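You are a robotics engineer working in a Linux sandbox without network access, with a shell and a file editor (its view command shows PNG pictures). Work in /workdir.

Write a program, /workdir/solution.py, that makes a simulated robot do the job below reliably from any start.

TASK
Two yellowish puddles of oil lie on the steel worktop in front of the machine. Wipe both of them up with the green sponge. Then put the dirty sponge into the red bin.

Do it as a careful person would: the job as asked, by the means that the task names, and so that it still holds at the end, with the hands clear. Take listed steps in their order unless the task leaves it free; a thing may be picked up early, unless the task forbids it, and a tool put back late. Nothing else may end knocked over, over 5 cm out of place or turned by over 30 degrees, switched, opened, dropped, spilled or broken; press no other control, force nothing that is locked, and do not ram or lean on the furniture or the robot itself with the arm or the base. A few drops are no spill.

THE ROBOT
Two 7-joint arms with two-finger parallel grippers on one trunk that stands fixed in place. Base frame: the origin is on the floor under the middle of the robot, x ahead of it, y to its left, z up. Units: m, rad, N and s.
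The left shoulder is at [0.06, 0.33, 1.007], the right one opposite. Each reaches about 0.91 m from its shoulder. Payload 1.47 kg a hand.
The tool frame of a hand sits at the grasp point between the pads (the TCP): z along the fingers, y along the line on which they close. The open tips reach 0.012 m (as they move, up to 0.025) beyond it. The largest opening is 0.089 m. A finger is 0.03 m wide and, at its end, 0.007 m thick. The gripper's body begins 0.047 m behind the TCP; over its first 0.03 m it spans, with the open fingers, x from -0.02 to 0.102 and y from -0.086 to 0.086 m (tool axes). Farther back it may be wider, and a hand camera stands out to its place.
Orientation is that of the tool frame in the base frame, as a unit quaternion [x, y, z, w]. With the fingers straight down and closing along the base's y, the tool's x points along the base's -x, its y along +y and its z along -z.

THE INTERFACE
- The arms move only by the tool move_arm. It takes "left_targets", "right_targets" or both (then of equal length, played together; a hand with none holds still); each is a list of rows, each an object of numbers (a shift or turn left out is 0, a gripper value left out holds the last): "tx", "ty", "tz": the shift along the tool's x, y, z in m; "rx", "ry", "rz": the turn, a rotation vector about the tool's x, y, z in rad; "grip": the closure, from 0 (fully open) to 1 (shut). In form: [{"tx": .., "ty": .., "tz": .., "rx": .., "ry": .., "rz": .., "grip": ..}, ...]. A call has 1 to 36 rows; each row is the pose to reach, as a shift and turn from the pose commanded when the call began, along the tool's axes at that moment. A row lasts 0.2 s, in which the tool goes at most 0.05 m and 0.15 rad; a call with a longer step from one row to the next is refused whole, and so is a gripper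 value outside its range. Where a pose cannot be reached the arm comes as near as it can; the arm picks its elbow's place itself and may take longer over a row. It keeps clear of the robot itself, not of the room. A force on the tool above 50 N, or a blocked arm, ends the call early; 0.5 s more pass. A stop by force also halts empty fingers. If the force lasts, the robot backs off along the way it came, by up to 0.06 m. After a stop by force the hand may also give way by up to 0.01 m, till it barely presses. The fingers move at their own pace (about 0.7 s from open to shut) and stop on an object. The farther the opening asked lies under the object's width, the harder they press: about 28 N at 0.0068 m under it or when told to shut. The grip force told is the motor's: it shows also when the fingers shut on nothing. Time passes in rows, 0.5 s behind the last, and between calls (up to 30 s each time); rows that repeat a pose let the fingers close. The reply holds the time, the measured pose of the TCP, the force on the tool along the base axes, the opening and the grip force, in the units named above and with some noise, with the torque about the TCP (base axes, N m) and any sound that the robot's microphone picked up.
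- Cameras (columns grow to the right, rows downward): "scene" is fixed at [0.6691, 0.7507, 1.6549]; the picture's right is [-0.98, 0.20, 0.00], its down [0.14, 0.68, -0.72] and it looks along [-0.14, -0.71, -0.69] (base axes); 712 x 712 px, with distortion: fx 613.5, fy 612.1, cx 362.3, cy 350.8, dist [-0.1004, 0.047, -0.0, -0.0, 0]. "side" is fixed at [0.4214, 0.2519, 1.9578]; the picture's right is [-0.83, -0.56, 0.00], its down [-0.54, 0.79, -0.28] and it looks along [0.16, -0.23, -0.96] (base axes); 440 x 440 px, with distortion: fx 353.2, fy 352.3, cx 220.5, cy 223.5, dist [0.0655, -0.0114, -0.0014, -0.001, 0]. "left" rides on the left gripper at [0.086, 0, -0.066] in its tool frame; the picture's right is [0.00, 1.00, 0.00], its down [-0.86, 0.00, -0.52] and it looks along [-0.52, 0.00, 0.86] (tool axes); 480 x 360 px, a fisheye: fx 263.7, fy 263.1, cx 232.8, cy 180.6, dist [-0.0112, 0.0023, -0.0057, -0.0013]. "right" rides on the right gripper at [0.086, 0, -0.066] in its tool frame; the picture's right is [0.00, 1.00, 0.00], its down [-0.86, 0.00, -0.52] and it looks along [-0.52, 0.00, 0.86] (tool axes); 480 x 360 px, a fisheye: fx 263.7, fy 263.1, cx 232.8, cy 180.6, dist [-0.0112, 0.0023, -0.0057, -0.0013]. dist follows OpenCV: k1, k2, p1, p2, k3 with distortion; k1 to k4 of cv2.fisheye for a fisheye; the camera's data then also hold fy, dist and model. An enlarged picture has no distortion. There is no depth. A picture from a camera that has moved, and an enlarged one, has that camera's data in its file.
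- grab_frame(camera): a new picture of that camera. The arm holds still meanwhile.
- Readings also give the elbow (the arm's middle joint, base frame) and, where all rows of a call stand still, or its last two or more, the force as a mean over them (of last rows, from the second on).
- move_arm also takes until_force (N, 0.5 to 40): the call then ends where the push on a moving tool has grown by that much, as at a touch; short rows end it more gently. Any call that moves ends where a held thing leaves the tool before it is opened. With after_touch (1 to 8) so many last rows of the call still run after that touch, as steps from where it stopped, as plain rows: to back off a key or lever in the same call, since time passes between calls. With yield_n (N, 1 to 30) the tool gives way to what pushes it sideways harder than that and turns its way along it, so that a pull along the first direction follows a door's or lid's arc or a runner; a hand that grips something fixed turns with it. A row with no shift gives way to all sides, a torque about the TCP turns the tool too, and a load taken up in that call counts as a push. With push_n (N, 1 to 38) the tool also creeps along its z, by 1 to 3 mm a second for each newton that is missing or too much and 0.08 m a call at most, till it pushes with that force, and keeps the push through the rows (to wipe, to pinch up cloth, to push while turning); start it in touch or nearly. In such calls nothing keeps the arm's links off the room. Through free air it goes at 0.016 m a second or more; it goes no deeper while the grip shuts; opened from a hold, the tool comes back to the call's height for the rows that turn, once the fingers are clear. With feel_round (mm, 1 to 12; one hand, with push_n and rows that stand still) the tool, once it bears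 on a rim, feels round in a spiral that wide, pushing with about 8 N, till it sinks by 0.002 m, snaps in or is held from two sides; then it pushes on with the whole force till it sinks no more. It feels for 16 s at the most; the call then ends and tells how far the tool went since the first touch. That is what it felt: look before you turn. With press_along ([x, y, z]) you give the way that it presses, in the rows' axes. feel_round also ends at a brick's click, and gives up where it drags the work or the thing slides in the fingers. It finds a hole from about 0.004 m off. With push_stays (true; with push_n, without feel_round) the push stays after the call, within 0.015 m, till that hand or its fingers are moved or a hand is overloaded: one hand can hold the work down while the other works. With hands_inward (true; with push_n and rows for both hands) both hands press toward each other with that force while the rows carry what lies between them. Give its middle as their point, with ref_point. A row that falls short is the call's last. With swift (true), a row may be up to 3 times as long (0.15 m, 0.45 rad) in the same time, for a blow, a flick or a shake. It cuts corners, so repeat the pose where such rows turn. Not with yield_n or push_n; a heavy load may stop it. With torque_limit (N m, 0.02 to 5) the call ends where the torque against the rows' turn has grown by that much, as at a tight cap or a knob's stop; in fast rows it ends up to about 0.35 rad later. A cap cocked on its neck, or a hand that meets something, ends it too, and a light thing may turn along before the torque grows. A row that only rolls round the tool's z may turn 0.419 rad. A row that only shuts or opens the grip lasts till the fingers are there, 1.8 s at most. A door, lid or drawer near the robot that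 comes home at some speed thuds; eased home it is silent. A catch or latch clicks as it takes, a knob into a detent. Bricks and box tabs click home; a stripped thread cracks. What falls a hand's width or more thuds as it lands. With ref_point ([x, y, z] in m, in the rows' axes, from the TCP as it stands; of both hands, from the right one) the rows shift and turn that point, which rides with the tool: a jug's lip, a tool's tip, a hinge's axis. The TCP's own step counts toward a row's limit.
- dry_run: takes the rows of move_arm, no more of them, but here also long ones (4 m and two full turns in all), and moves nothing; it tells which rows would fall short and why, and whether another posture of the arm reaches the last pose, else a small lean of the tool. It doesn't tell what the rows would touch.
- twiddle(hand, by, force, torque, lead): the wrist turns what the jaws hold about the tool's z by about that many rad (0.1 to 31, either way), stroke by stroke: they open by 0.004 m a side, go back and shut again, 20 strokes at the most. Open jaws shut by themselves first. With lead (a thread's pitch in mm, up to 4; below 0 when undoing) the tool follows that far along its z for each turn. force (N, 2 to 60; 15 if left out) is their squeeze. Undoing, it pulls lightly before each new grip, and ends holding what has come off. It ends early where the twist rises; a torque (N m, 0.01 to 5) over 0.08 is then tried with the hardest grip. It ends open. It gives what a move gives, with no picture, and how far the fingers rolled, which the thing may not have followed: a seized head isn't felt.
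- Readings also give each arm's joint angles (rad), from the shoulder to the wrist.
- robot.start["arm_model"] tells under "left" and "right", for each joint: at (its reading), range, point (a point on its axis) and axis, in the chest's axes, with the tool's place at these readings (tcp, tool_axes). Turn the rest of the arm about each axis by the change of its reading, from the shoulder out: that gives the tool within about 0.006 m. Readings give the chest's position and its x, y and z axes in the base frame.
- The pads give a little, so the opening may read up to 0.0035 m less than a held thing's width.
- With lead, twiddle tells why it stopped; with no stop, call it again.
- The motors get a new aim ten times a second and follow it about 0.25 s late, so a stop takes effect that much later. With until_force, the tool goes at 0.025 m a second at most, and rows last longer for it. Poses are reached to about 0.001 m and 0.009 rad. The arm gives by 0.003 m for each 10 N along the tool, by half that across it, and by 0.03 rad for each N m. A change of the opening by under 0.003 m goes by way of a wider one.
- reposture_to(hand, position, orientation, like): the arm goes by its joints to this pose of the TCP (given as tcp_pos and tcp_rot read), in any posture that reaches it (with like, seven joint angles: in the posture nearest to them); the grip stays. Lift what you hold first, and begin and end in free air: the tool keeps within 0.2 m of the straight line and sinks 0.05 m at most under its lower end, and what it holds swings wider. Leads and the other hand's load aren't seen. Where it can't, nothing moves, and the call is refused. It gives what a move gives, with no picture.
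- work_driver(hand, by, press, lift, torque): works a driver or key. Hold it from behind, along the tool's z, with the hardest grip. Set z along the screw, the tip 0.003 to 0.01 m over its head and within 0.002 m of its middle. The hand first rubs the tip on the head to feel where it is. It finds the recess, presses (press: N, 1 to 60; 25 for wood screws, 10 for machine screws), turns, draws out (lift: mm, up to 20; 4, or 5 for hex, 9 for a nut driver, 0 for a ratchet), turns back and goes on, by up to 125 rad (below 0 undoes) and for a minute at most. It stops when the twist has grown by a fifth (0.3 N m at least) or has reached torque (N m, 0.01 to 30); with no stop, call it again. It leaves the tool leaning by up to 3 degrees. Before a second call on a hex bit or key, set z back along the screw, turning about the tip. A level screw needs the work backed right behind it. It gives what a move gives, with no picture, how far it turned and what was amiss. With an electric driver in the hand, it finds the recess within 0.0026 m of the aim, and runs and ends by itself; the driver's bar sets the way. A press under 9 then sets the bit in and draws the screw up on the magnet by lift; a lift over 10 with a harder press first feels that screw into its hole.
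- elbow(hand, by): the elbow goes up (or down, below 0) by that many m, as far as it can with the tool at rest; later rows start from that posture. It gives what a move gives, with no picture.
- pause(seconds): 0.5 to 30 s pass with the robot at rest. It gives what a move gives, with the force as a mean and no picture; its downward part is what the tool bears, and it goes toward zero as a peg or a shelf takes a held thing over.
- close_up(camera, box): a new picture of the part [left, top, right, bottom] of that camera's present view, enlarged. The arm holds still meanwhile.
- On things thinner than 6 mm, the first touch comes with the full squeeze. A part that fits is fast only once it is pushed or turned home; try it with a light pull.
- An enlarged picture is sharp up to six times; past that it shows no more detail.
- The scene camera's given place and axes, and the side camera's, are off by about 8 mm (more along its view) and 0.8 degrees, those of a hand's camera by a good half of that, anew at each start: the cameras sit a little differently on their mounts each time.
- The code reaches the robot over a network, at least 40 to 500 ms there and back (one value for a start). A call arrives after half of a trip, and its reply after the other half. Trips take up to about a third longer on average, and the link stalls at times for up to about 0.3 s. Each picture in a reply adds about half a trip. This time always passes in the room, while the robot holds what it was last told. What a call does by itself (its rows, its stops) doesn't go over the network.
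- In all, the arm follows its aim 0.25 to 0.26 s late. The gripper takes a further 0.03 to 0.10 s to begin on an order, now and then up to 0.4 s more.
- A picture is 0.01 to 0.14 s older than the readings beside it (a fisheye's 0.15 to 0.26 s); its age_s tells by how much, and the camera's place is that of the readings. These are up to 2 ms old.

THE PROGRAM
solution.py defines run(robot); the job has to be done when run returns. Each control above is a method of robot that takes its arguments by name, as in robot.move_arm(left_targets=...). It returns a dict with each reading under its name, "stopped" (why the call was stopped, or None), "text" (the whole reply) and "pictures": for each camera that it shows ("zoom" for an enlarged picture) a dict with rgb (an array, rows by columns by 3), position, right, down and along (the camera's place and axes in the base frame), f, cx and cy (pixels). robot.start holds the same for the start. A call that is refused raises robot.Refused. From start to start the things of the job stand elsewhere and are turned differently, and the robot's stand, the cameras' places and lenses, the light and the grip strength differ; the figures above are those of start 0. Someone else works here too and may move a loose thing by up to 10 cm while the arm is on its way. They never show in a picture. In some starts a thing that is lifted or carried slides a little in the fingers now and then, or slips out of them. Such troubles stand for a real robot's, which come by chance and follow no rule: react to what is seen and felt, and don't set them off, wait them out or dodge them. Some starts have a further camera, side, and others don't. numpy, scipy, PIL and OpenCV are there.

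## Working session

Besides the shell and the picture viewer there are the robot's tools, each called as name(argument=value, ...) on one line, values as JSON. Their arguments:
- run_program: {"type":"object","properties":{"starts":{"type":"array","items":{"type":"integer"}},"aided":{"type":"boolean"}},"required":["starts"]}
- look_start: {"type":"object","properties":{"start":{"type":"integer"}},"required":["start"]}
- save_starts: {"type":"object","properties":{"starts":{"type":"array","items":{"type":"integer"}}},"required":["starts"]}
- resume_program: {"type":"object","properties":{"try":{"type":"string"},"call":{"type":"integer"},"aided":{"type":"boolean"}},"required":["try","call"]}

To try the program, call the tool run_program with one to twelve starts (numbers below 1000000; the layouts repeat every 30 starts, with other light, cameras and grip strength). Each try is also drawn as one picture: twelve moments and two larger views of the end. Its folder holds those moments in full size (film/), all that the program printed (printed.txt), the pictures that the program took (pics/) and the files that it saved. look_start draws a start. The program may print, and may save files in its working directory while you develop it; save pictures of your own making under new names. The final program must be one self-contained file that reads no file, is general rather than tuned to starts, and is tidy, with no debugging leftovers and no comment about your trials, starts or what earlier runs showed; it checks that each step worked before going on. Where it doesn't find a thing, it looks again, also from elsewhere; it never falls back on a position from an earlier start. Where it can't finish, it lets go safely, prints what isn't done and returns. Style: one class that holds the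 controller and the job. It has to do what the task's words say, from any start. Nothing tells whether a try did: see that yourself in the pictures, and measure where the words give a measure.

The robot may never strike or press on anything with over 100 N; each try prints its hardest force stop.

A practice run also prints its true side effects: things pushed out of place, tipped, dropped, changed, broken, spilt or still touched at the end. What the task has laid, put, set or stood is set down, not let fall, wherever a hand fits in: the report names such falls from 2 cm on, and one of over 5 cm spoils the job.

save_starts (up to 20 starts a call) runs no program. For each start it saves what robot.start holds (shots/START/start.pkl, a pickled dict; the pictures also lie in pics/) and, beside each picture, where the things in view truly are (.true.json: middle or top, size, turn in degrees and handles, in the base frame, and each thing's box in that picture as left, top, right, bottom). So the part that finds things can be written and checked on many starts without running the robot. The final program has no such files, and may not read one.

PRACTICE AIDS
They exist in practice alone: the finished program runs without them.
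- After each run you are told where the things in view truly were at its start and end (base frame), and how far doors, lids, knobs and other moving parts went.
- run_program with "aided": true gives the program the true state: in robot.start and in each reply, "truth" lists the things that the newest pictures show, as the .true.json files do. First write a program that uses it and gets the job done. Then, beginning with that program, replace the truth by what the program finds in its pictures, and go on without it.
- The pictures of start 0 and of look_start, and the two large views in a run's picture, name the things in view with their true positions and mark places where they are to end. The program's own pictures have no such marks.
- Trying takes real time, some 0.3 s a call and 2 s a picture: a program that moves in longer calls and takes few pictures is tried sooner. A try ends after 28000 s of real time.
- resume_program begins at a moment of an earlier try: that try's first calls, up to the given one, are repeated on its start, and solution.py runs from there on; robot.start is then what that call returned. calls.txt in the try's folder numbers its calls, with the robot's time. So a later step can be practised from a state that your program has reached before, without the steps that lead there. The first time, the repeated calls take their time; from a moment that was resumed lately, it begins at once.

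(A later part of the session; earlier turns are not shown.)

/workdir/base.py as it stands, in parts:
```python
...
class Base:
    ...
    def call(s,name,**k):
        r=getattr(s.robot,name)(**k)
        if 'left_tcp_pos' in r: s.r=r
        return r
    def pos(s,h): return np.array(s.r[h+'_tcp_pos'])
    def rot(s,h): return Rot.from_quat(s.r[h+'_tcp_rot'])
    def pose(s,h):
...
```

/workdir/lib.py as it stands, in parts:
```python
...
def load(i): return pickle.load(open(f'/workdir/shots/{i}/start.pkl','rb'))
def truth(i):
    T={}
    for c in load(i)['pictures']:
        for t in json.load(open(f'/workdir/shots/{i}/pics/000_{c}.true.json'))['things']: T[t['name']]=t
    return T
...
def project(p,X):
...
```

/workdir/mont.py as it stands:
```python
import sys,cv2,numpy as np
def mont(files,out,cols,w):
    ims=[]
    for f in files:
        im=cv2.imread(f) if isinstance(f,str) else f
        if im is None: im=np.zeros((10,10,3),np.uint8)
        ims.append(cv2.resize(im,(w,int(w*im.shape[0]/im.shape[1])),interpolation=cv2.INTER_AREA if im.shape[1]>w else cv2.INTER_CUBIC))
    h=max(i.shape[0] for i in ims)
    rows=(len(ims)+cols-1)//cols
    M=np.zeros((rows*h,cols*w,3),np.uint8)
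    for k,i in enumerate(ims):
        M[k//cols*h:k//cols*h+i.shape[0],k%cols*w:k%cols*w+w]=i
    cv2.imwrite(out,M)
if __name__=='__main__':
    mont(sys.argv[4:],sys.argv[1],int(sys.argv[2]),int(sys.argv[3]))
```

```bash
cd /workdir; d=$(ls -d runs/* | tail -1); cut -c1-250 $d/printed.txt; python3 mont.py m1.png 4 480 $(ls $d/pics/*.png | grep -v 'scene\|side\|000_')
```

```text
go left [ 0.585  0.387  0.898 -0.189  0.343 -0.069] want [ 0.586  0.387  0.9   -0.191  0.343 -0.066] F [0.3, 1.2, 1.3] T [0.0, 0.0, -0.01] w 0.0888 0.1 stop None pics [] t 8.0
go left [ 0.586  0.387  0.852 -0.193  0.342 -0.061] want [ 0.586  0.387  0.851 -0.191  0.343 -0.066] F [-0.5, -0.4, 0.6] T [-0.01, -0.04, 0.01] w 0.0888 0.0 stop None pics [] t 9.7
grip 0.5 0.0468 7.5 [-0.5, 0.4, 3.1]
go left [ 0.586  0.387  0.899 -0.191  0.337 -0.067] want [ 0.586  0.387  0.9   -0.191  0.343 -0.066] F [0.3, 0.3, 0.1] T [-0.01, 0.04, 0.03] w 0.0463 5.8 stop None pics [] t 13.0
{'name': 'sponge', 'centre': [0.587, 0.387, 0.877], 'corners': [[0.635, 0.41, 0.864], [0.55, 0.426, 0.865], [0.538, 0.365, 0.865], [0.623, 0.348, 0.865]], 'top_z': 0.895}
go left [ 0.684  0.115  0.87  -0.333  0.331 -0.115] want [ 0.685  0.115  0.87  -0.33   0.33  -0.113] F [-0.3, 0.1, 0.6] T [-0.01, -0.01, -0.01] w 0.0463 6.5 stop None pics [] t 17.3
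go left [ 0.684  0.114  0.856 -0.333  0.333 -0.117] want [ 0.685  0.115  0.84  -0.33   0.33  -0.113] F [-1.6, 0.7, 0.8] T [0.0, 0.01, -0.02] w 0.0463 6.6 stop stopped in row 5 (left hand): the force on the tool changed by as much as was asked; the co
go left [ 0.684  0.115  0.855 -0.332  0.325 -0.114] want [ 0.684  0.114  0.854 -0.333  0.333 -0.117] F [1.0, 0.8, 2.7] T [0.0, -0.02, 0.04] w 0.0463 6.8 stop None pics [] t 21.3
go left [ 0.684  0.114  0.854 -0.33   0.325 -0.115] want [ 0.684  0.115  0.853 -0.332  0.325 -0.114] F [-1.2, -0.4, 3.1] T [0.02, 0.01, 0.01] w 0.0469 7.6 stop None pics [] t 22.8
go left [ 0.685  0.114  0.853 -0.33   0.327 -0.116] want [ 0.684  0.114  0.852 -0.33   0.325 -0.115] F [0.2, 0.2, 4.7] T [-0.01, 0.01, -0.02] w 0.0469 7.2 stop None pics [] t 24.4
go left [ 0.685  0.114  0.852 -0.331  0.331 -0.116] want [ 0.685  0.114  0.851 -0.33   0.327 -0.116] F [-0.3, 0.6, 5.8] T [0.04, -0.01, 0.02] w 0.0469 8.2 stop None pics [] t 25.8
go left [ 0.685  0.114  0.851 -0.331  0.337 -0.117] want [ 0.685  0.114  0.85  -0.331  0.331 -0.116] F [-0.3, 0.3, 7.2] T [0.0, 0.04, 0.01] w 0.0469 8.5 stop None pics [] t 27.8
[-1.1, 0.4, 7.3] [0.03, 0.0, -0.03]
{'name': 'sponge', 'centre': [0.685, 0.114, 0.836], 'corners': [[0.737, 0.128, 0.823], [0.653, 0.157, 0.823], [0.634, 0.1, 0.823], [0.717, 0.071, 0.823]], 'top_z': 0.852}
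go left [ 0.68   0.359  0.927 -0.332  0.319 -0.115] want [ 0.68   0.36   0.93  -0.33   0.33  -0.113] F [-0.2, -0.4, -0.3] T [-0.02, -0.03, -0.02] w 0.0461 6.4 stop None pics [] t 36.6
go left [ 0.685  0.186  0.879 -0.326  0.334 -0.11 ] want [ 0.685  0.185  0.88  -0.33   0.33  -0.113] F [0.4, -0.3, 0.5] T [-0.03, 0.0, -0.01] w 0.0461 5.8 stop None pics [] t 40.5
go left [ 0.686  0.186  0.853 -0.333  0.336 -0.111] want [ 0.685  0.185  0.851 -0.33   0.33  -0.113] F [-0.2, 0.2, 4.7] T [-0.07, 0.02, -0.01] w 0.0467 7.6 stop None pics [] t 42.0
go left [ 0.685  0.068  0.852 -0.326  0.328 -0.113] want [ 0.685  0.065  0.851 -0.33   0.33  -0.113] F [0.0, 2.0, 5.0] T [0.06, -0.03, -0.02] w 0.0467 7.3 stop None pics [] t 46.1
go left [ 0.68   0.354  0.926 -0.332  0.324 -0.109] want [ 0.68   0.36   0.93  -0.33   0.33  -0.113] F [-0.3, -0.6, 0.5] T [-0.04, 0.0, -0.01] w 0.0459 6.2 stop None pics [] t 51.2
go left [ 0.685  0.185  0.878 -0.333  0.331 -0.115] want [ 0.685  0.185  0.88  -0.33   0.33  -0.113] F [-0.1, 0.3, 0.1] T [0.01, 0.02, 0.03] w 0.0459 5.7 stop None pics [] t 54.5
go left [ 0.685  0.187  0.855 -0.325  0.336 -0.112] want [ 0.685  0.185  0.851 -0.33   0.33  -0.113] F [0.6, -0.7, 2.4] T [0.0, -0.03, -0.01] w 0.0465 6.8 stop None pics [] t 56.0
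go left [ 0.686  0.066  0.853 -0.329  0.332 -0.11 ] want [ 0.685  0.065  0.851 -0.33   0.33  -0.113] F [-0.5, 1.8, 2.9] T [0.04, -0.05, 0.0] w 0.0465 7.2 stop None pics [] t 60.1
go left [ 0.68   0.355  0.926 -0.332  0.318 -0.121] want [ 0.68   0.36   0.93  -0.33   0.33  -0.113] F [0.1, 0.7, 0.2] T [-0.05, 0.02, -0.03] w 0.0462 6.4 stop None pics [] t 65.0
```

View /workdir/m1.png

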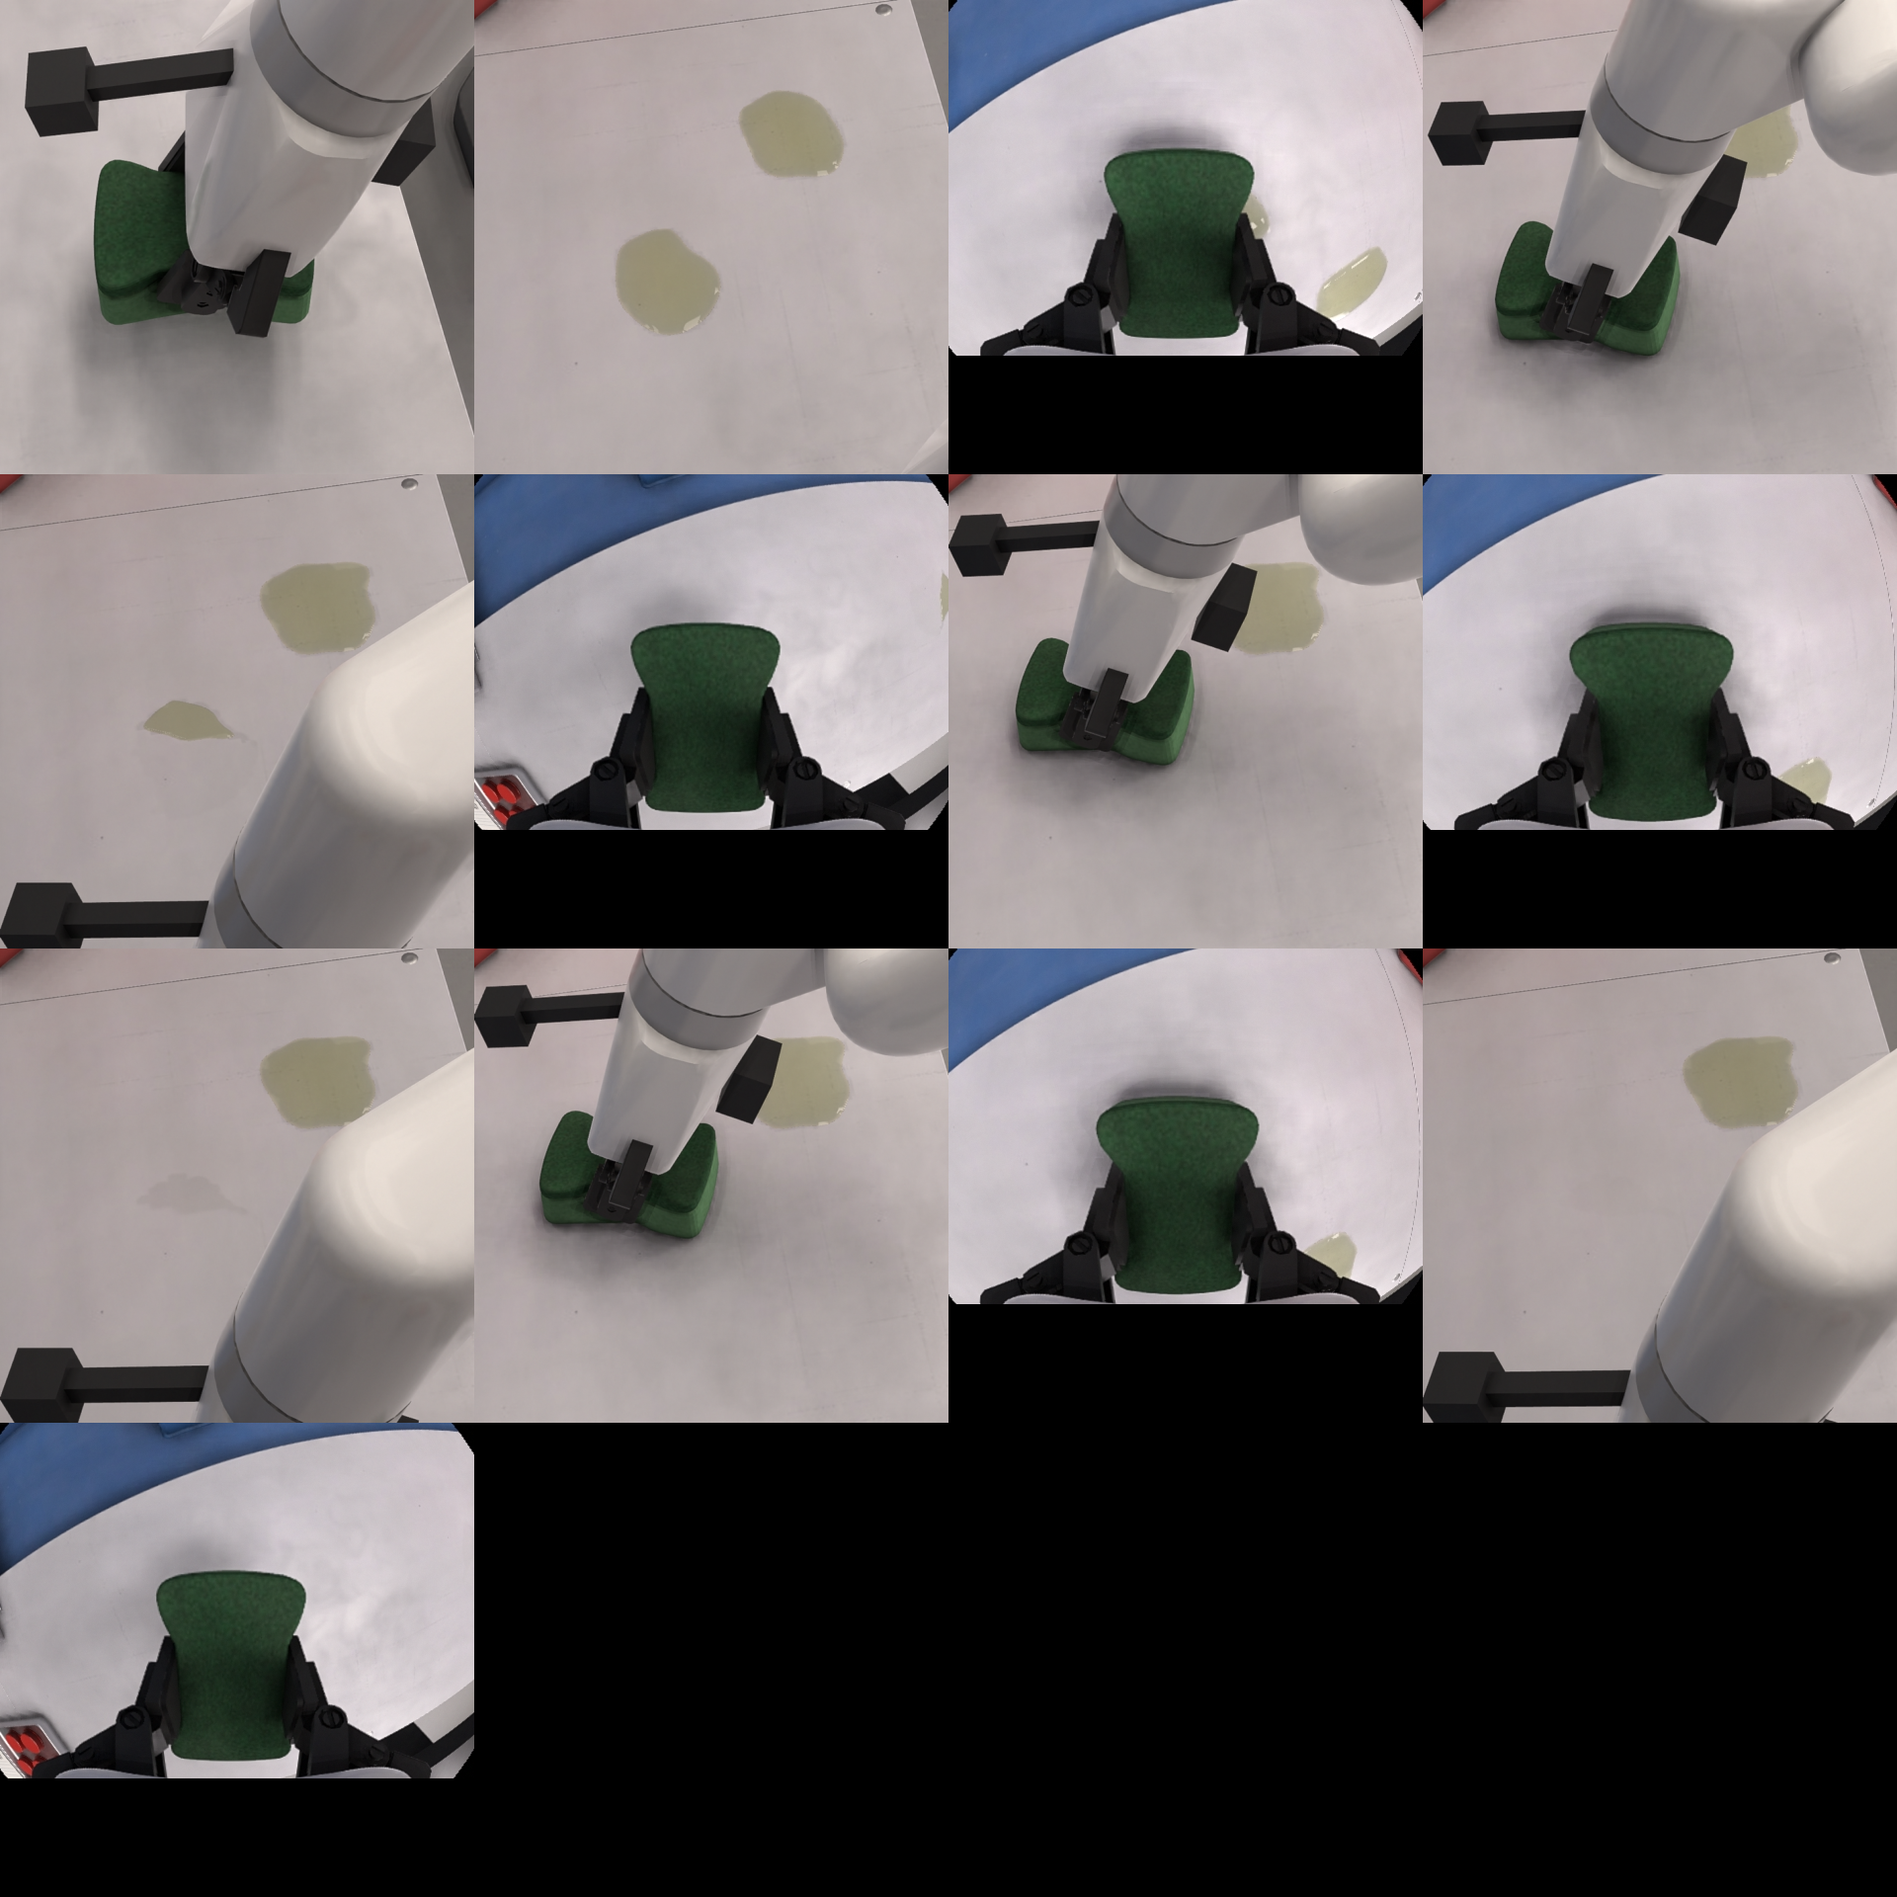

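```bash
cd /workdir; cat > handview.py <<'E'
from lib import *
from mont import mont
from scipy.spatial.transform import Rotation as Rot
def plane(p,pos,R,ax,res=0.0004):
    a=np.arange(-0.13,0.13,res);zs=np.arange(-0.24,0.04,res)
    G=np.zeros((len(zs),len(a),3));G[...,ax]=a[None];G[...,2]=zs[:,None]
    uv=project(p,R.apply(G.reshape(-1,3)).reshape(G.shape)+pos).astype(np.float32)
    im=cv2.remap(np.ascontiguousarray(p['rgb'][:,:,::-1]),uv[...,0],uv[...,1],cv2.INTER_CUBIC)
    im=(255*(im/255.)**0.7).astype(np.uint8)
    for v in np.arange(-0.12,0.13,0.02):
        c=int((v+0.13)/res);cv2.line(im,(c,0),(c,999),(0,0,255) if abs(v)<1e-6 else (0,200,200),1);cv2.putText(im,'%d'%round(v*1000),(c-12,12),0,.4,(255,0,0))
    for v in np.arange(-0.22,0.04,0.02):
        c=int((v+0.24)/res);cv2.line(im,(0,c),(999,c),(0,0,255) if abs(v)<1e-6 else (0,200,200),1);cv2.putText(im,'%d'%round(v*1000),(0,c),0,.4,(255,0,0))
    return im
ims=[]
for i,h,ax in((17,'left',0),(15,'right',0),(6,'left',0),(2,'right',0),(12,'left',1),(11,'left',1)):
    s=load(i);ims.append(plane(s['pictures']['scene'],np.array(s[h+'_tcp_pos']),Rot.from_quat(s[h+'_tcp_rot']),ax))
mont(ims,'m1.png',3,650)
ims=[]
for i,c in ((6,'scene'),(1,'scene'),(16,'scene'),(18,'scene'),(15,'scene'),(14,'scene')):
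    s=load(i);T=[t for t in json.load(open(f'shots/{i}/pics/000_{c}.true.json'))['things'] if 'bin' in t['name']][0]
    l,t,r,b=T['box'];cx,cy=(l+r)//2,(t+b)//2;hh=max(r-l,b-t)//2+10
    ims.append(s['pictures'][c]['rgb'][max(0,cy-hh):cy+hh,cx-hh:cx+hh,::-1])
mont(ims,'m2.png',3,600)
E
python3 handview.py
```

```text
(no output)
```

View /workdir/m1.png

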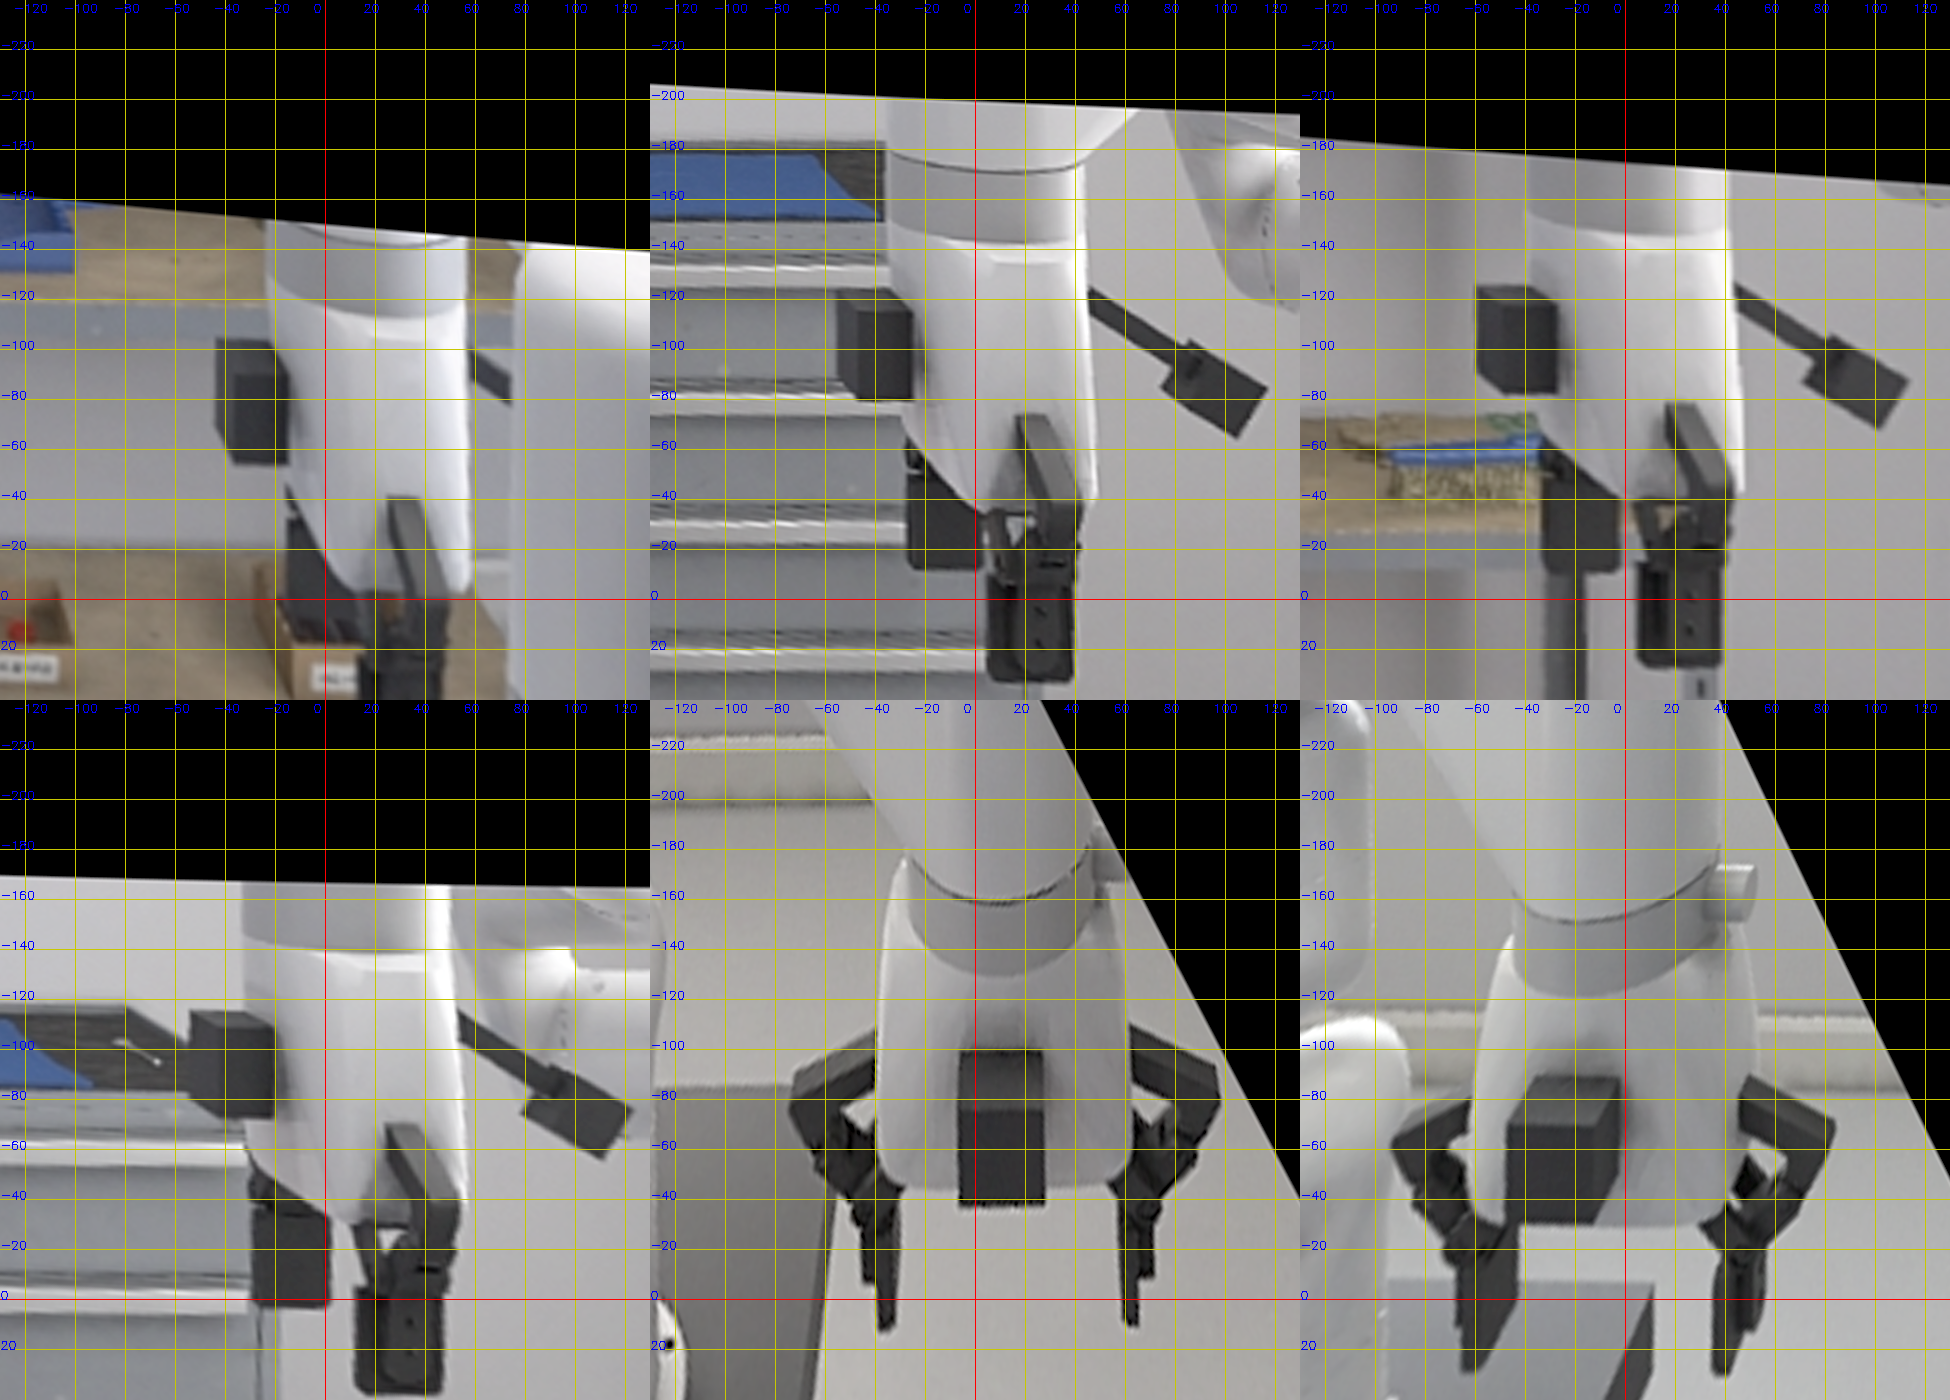

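View /workdir/m2.png

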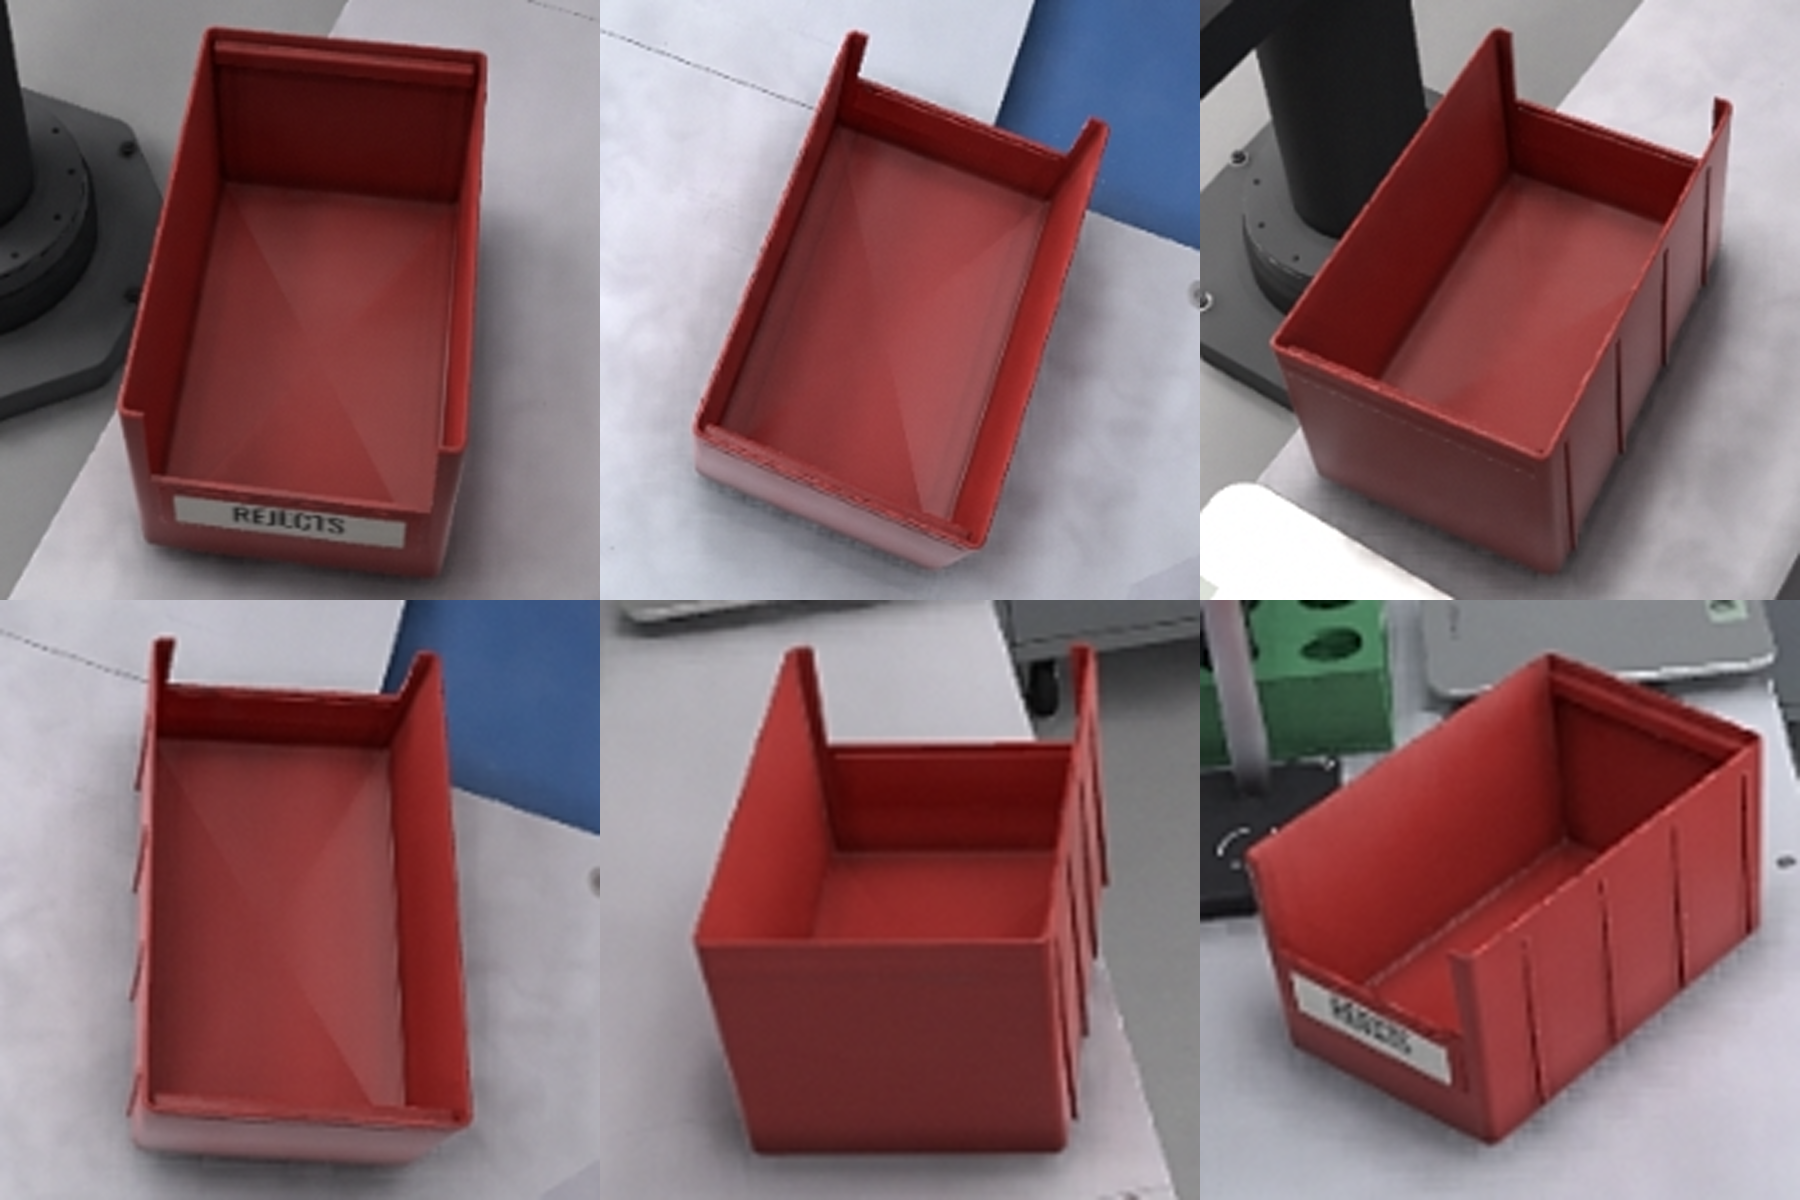

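```bash
cd /workdir; cat > plan0.py <<'E'
from lib import *
from scipy.spatial.transform import Rotation as Rot
import time
TOP=0.82
def chain(pts,step=0.006):
    pts=np.array(pts,float);out=[]
    for a,b in zip(pts[:-1],pts[1:]):
        n=int(np.ceil(np.linalg.norm(b-a)/step));out+=[a+(b-a)*i/n for i in range(n)]
    return np.array(out+[pts[-1]])
def hand_points():
    P=[]
    for sy in(1,-1):
        for sx in(1,-1):
            P.append(chain([(sx*.016,sy*.042,.022),(sx*.016,sy*.05,-.01),(sx*.016,sy*.062,-.04)],.01))
            P.append(chain([(sx*.008,sy*.062,-.036),(sx*.008,sy*.082,-.058),(sx*.008,sy*.082,-.07)]))
            P.append(chain([(sx*.02,sy*.05,-.047),(sx*.028,sy*.048,-.12),(sx*.028,sy*.028,-.2)],.012))
        P.append(chain([(-.025,sy*.017,-.085),(-.06,sy*.017,-.085),(-.06,sy*.017,-.125),(-.04,sy*.017,-.2)]))
        P.append(chain([(.04,sy*.017,-.118),(.07,sy*.017,-.08),(.1,sy*.017,-.062),(.113,sy*.017,-.084)],.008))
    return np.vstack(P)
HP=hand_points();print(len(HP))
def orient(Q):
    Q=np.atleast_2d(Q)
    return (Rot.from_rotvec(np.c_[Q[:,5],-Q[:,4],0*Q[:,4]])*Rot.from_euler('z',Q[:,3:4])*Rot.from_euler('x',np.pi)).as_matrix()
def stretch(p,R,sh):
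    d=p-.247*R[:,:,2]-sh;ax=(d*R[:,:,2]).sum(1);rad=np.sqrt(np.maximum((d*d).sum(1)-ax*ax,0))
    return np.hypot(ax,rad-.076)
def clear(X,b):
    c,s=np.cos(b[2]),np.sin(b[2]);dx=X[...,0]-b[0];dy=X[...,1]-b[1]
    ins=np.minimum(.105-np.abs(c*dx+s*dy),.070-np.abs(c*dy-s*dx));up=X[...,2]-TOP-.125
    return np.minimum(np.where((ins>0)&(up>0),np.hypot(ins,up),np.maximum(ins,up)),X[...,2]-TOP)
def cost(V,b,sh,C=0.008,info=False):
    R=orient(V);p=V[:,:3];al,d,f=V[:,6],V[:,7],V[:,8]
    ex=np.c_[np.cos(al),0*al,np.sin(al)];dn=np.c_[-np.sin(al),0*al,np.cos(al)];ey=np.array([0,1.,0])
    c=ex*d[:,None]+dn*0.019
    S=np.stack([c+a*.045*ex+bb*.03*ey+k*.016*dn for a in(-1,0,1) for bb in(-1,1) for k in(-1,1)],1)
    H=np.einsum('nij,kj->nki',R,HP)+p[:,None];S=np.einsum('nij,nkj->nki',R,S)+p[:,None]
    back=np.c_[-V[:,4:6]*f[:,None],np.ones(len(V))]
    low=S[...,2].min(1)-TOP-.005;rise=.125+.012-low
    hc=np.min([clear(H+back[:,None]*t,b).min(1) for t in(0,.02,.045,.075)],0)
    sc=np.min([clear(S+back[:,None]*(t*rise)[:,None,None],b).min(1) for t in(0,.4,.7,.85)],0)
    st=np.maximum(stretch(p,R,sh),stretch(p+back*rise[:,None],R,sh))
    drop=S[...,2].mean(1)-TOP-.005-.016
    J=drop+5*np.maximum(C-hc,0)+3*np.maximum(.004-sc,0)+10*np.maximum(st-.64,0)+.002*np.abs(al-.3)+.05*np.abs(d)
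    if info: return dict(drop=drop[0],low=low[0],hc=hc[0],sc=sc[0],st=st[0])
    return J
def plan(b,sh,C=.008,amax=.8,dmax=.02):
    rng=np.random.default_rng(0);res=[]
    lo=np.array([0,-1,0,-9,-1,-1,0,-dmax,0]);hi=np.array([2,1,2,9,1,1,amax,dmax,1.3])
    for yaw in b[2]+np.arange(4)*np.pi/2:
        m=np.array([b[0],b[1],TOP+.06,yaw,.2*(b[0]>.75),0,.3,0,.5]);Cv=np.diag(np.array([.03,.03,.015,.3,.2,.2,.2,.01,.3])**2)
        for it in range(40):
            V=np.clip(rng.multivariate_normal(m,Cv,120),lo,hi);J=cost(V,b,sh,C);E=V[np.argsort(J)[:20]]
            Cv=.6*Cv+.4*(E-m).T@(E-m)/20;m=E.mean(0)
        res.append((cost(m[None],b,sh,C)[0],m))
    return res
if __name__=='__main__':
  for i in range(20):
    T=truth(i)['reject bin'];b=np.array([*T['centre'][:2],np.radians(T['yaw']+90)]);sh=np.array([.06,-.33,1.007])
    t=time.time();res=plan(b,sh);J,m=min(res,key=lambda r:r[0])
    print(i,b.round(2),'J',[round(r[0],3) for r in res],'yaw %.0f lean'%np.degrees((m[3]+np.pi)%(2*np.pi)-np.pi),np.degrees(m[4:6]).round(),'al %.0f d %.3f f %.1f'%(np.degrees(m[6]),m[7],m[8]),{k:round(float(v),3) for k,v in cost(m[None],b,sh,info=True).items()},round(time.time()-t,1))
E
python3 plan0.py
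```

```text
220
0 [ 0.76 -0.26  3.93] J [np.float64(0.014), np.float64(0.0), np.float64(0.011), np.float64(0.003)] yaw -45 lean [ 15. -15.] al 21 d -0.017 f 0.5 {'drop': -0.001, 'low': -0.001, 'hc': 0.008, 'sc': 0.004, 'st': 0.61} 2.6
1 [ 0.83 -0.23  4.71] J [np.float64(0.029), np.float64(0.02), np.float64(0.02), np.float64(0.048)] yaw 0 lean [13.  0.] al 34 d 0.020 f 1.2 {'drop': 0.018, 'low': 0.003, 'hc': 0.008, 'sc': 0.004, 'st': 0.64} 1.8
2 [ 0.86 -0.27  1.15] J [np.float64(0.031), np.float64(0.033), np.float64(0.028), np.float64(0.027)] yaw -31 lean [19.  8.] al 38 d 0.020 f 0.8 {'drop': 0.025, 'low': 0.0, 'hc': 0.008, 'sc': 0.004, 'st': 0.64} 2.1
3 [ 0.85 -0.22 -0.14] J [np.float64(0.005), np.float64(0.004), np.float64(0.05), np.float64(0.007)] yaw 42 lean [22.  6.] al 21 d -0.002 f 0.5 {'drop': 0.004, 'low': -0.001, 'hc': 0.008, 'sc': 0.004, 'st': 0.638} 2.0
4 [ 0.72 -0.32  3.56] J [np.float64(0.005), np.float64(0.004), np.float64(0.014), np.float64(0.003)] yaw 77 lean [ 9. 18.] al 19 d -0.010 f 0.4 {'drop': 0.002, 'low': -0.001, 'hc': 0.008, 'sc': 0.004, 'st': 0.596} 2.0
5 [ 0.86 -0.31  2.81] J [np.float64(0.051), np.float64(0.007), np.float64(0.004), np.float64(0.003)] yaw 32 lean [22.  4.] al 21 d -0.003 f 0.6 {'drop': 0.003, 'low': -0.001, 'hc': 0.008, 'sc': 0.004, 'st': 0.638} 1.8
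6 [ 0.61 -0.46  1.85] J [np.float64(0.001), np.float64(0.0), np.float64(0.0), np.float64(0.014)] yaw -164 lean [-21.  -6.] al 21 d -0.018 f 0.3 {'drop': -0.001, 'low': -0.001, 'hc': 0.008, 'sc': 0.004, 'st': 0.61} 1.8
7 [ 0.76 -0.19 -0.28] J [np.float64(0.004), np.float64(0.0), np.float64(0.008), np.float64(0.003)] yaw 74 lean [ 6. 21.] al 21 d -0.018 f 0.5 {'drop': -0.001, 'low': -0.001, 'hc': 0.008, 'sc': 0.004, 'st': 0.636} 2.1
8 [ 0.82 -0.18  3.32] J [np.float64(0.043), np.float64(0.003), np.float64(0.003), np.float64(0.003)] yaw 63 lean [14. 16.] al 20 d -0.009 f 0.8 {'drop': 0.002, 'low': -0.001, 'hc': 0.008, 'sc': 0.004, 'st': 0.638} 2.1
9 [ 0.84 -0.27  2.91] J [np.float64(0.04), np.float64(0.005), np.float64(0.006), np.float64(0.003)] yaw 40 lean [18.  9.] al 20 d -0.011 f 0.6 {'drop': 0.002, 'low': -0.001, 'hc': 0.008, 'sc': 0.004, 'st': 0.635} 2.0
10 [ 0.7  -0.25  0.35] J [np.float64(0.003), np.float64(0.014), np.float64(0.008), np.float64(0.0)] yaw -70 lean [  7. -20.] al 21 d -0.018 f 0.3 {'drop': -0.001, 'low': -0.001, 'hc': 0.008, 'sc': 0.004, 'st': 0.606} 1.8
11 [ 0.73 -0.35  0.68] J [np.float64(0.002), np.float64(0.003), np.float64(0.014), np.float64(0.0)] yaw -51 lean [ 14. -17.] al 21 d -0.018 f 0.7 {'drop': -0.001, 'low': -0.001, 'hc': 0.008, 'sc': 0.004, 'st': 0.579} 2.0
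12 [ 0.61 -0.33  1.87] J [np.float64(0.014), np.float64(0.0), np.float64(0.0), np.float64(0.014)] yaw -163 lean [-20.  -6.] al 21 d -0.017 f 0.1 {'drop': -0.001, 'low': -0.001, 'hc': 0.008, 'sc': 0.004, 'st': 0.586} 2.0
13 [ 0.71 -0.18  2.64] J [np.float64(0.004), np.float64(0.003), np.float64(0.0), np.float64(0.0)] yaw 61 lean [10. 19.] al 21 d -0.018 f 0.5 {'drop': -0.001, 'low': -0.001, 'hc': 0.008, 'sc': 0.004, 'st': 0.581} 2.2
14 [ 0.65 -0.37  3.93] J [np.float64(0.0), np.float64(0.0), np.float64(0.0), np.float64(0.0)] yaw -45 lean [ 15. -15.] al 21 d -0.017 f 0.3 {'drop': -0.001, 'low': -0.001, 'hc': 0.008, 'sc': 0.004, 'st': 0.518} 2.0
15 [ 0.61 -0.27  1.31] J [np.float64(0.0), np.float64(0.0), np.float64(0.0), np.float64(0.0)] yaw 165 lean [-21.   6.] al 21 d -0.017 f 0.2 {'drop': -0.001, 'low': -0.001, 'hc': 0.008, 'sc': 0.004, 'st': 0.597} 2.5
16 [ 0.56 -0.45 -1.47] J [np.float64(0.014), np.float64(0.0), np.float64(0.014), np.float64(0.0)] yaw 6 lean [21.  2.] al 21 d -0.018 f 0.6 {'drop': -0.001, 'low': -0.001, 'hc': 0.008, 'sc': 0.004, 'st': 0.415} 2.1
17 [ 0.56 -0.27  1.88] J [np.float64(0.005), np.float64(0.0), np.float64(0.0), np.float64(0.0)] yaw 18 lean [20.  6.] al 21 d -0.018 f 0.7 {'drop': -0.001, 'low': -0.001, 'hc': 0.008, 'sc': 0.004, 'st': 0.397} 2.1
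18 [ 0.78 -0.18 -1.27] J [np.float64(0.0), np.float64(0.014), np.float64(0.014), np.float64(0.037)] yaw 17 lean [20.  6.] al 21 d -0.019 f 0.4 {'drop': -0.001, 'low': -0.001, 'hc': 0.008, 'sc': 0.004, 'st': 0.627} 2.1
19 [ 0.61 -0.26  3.94] J [np.float64(0.0), np.float64(0.0), np.float64(0.014), np.float64(0.0)] yaw -44 lean [ 15. -15.] al 21 d -0.017 f 0.7 {'drop': -0.001, 'low': -0.001, 'hc': 0.008, 'sc': 0.004, 'st': 0.473} 2.1
```

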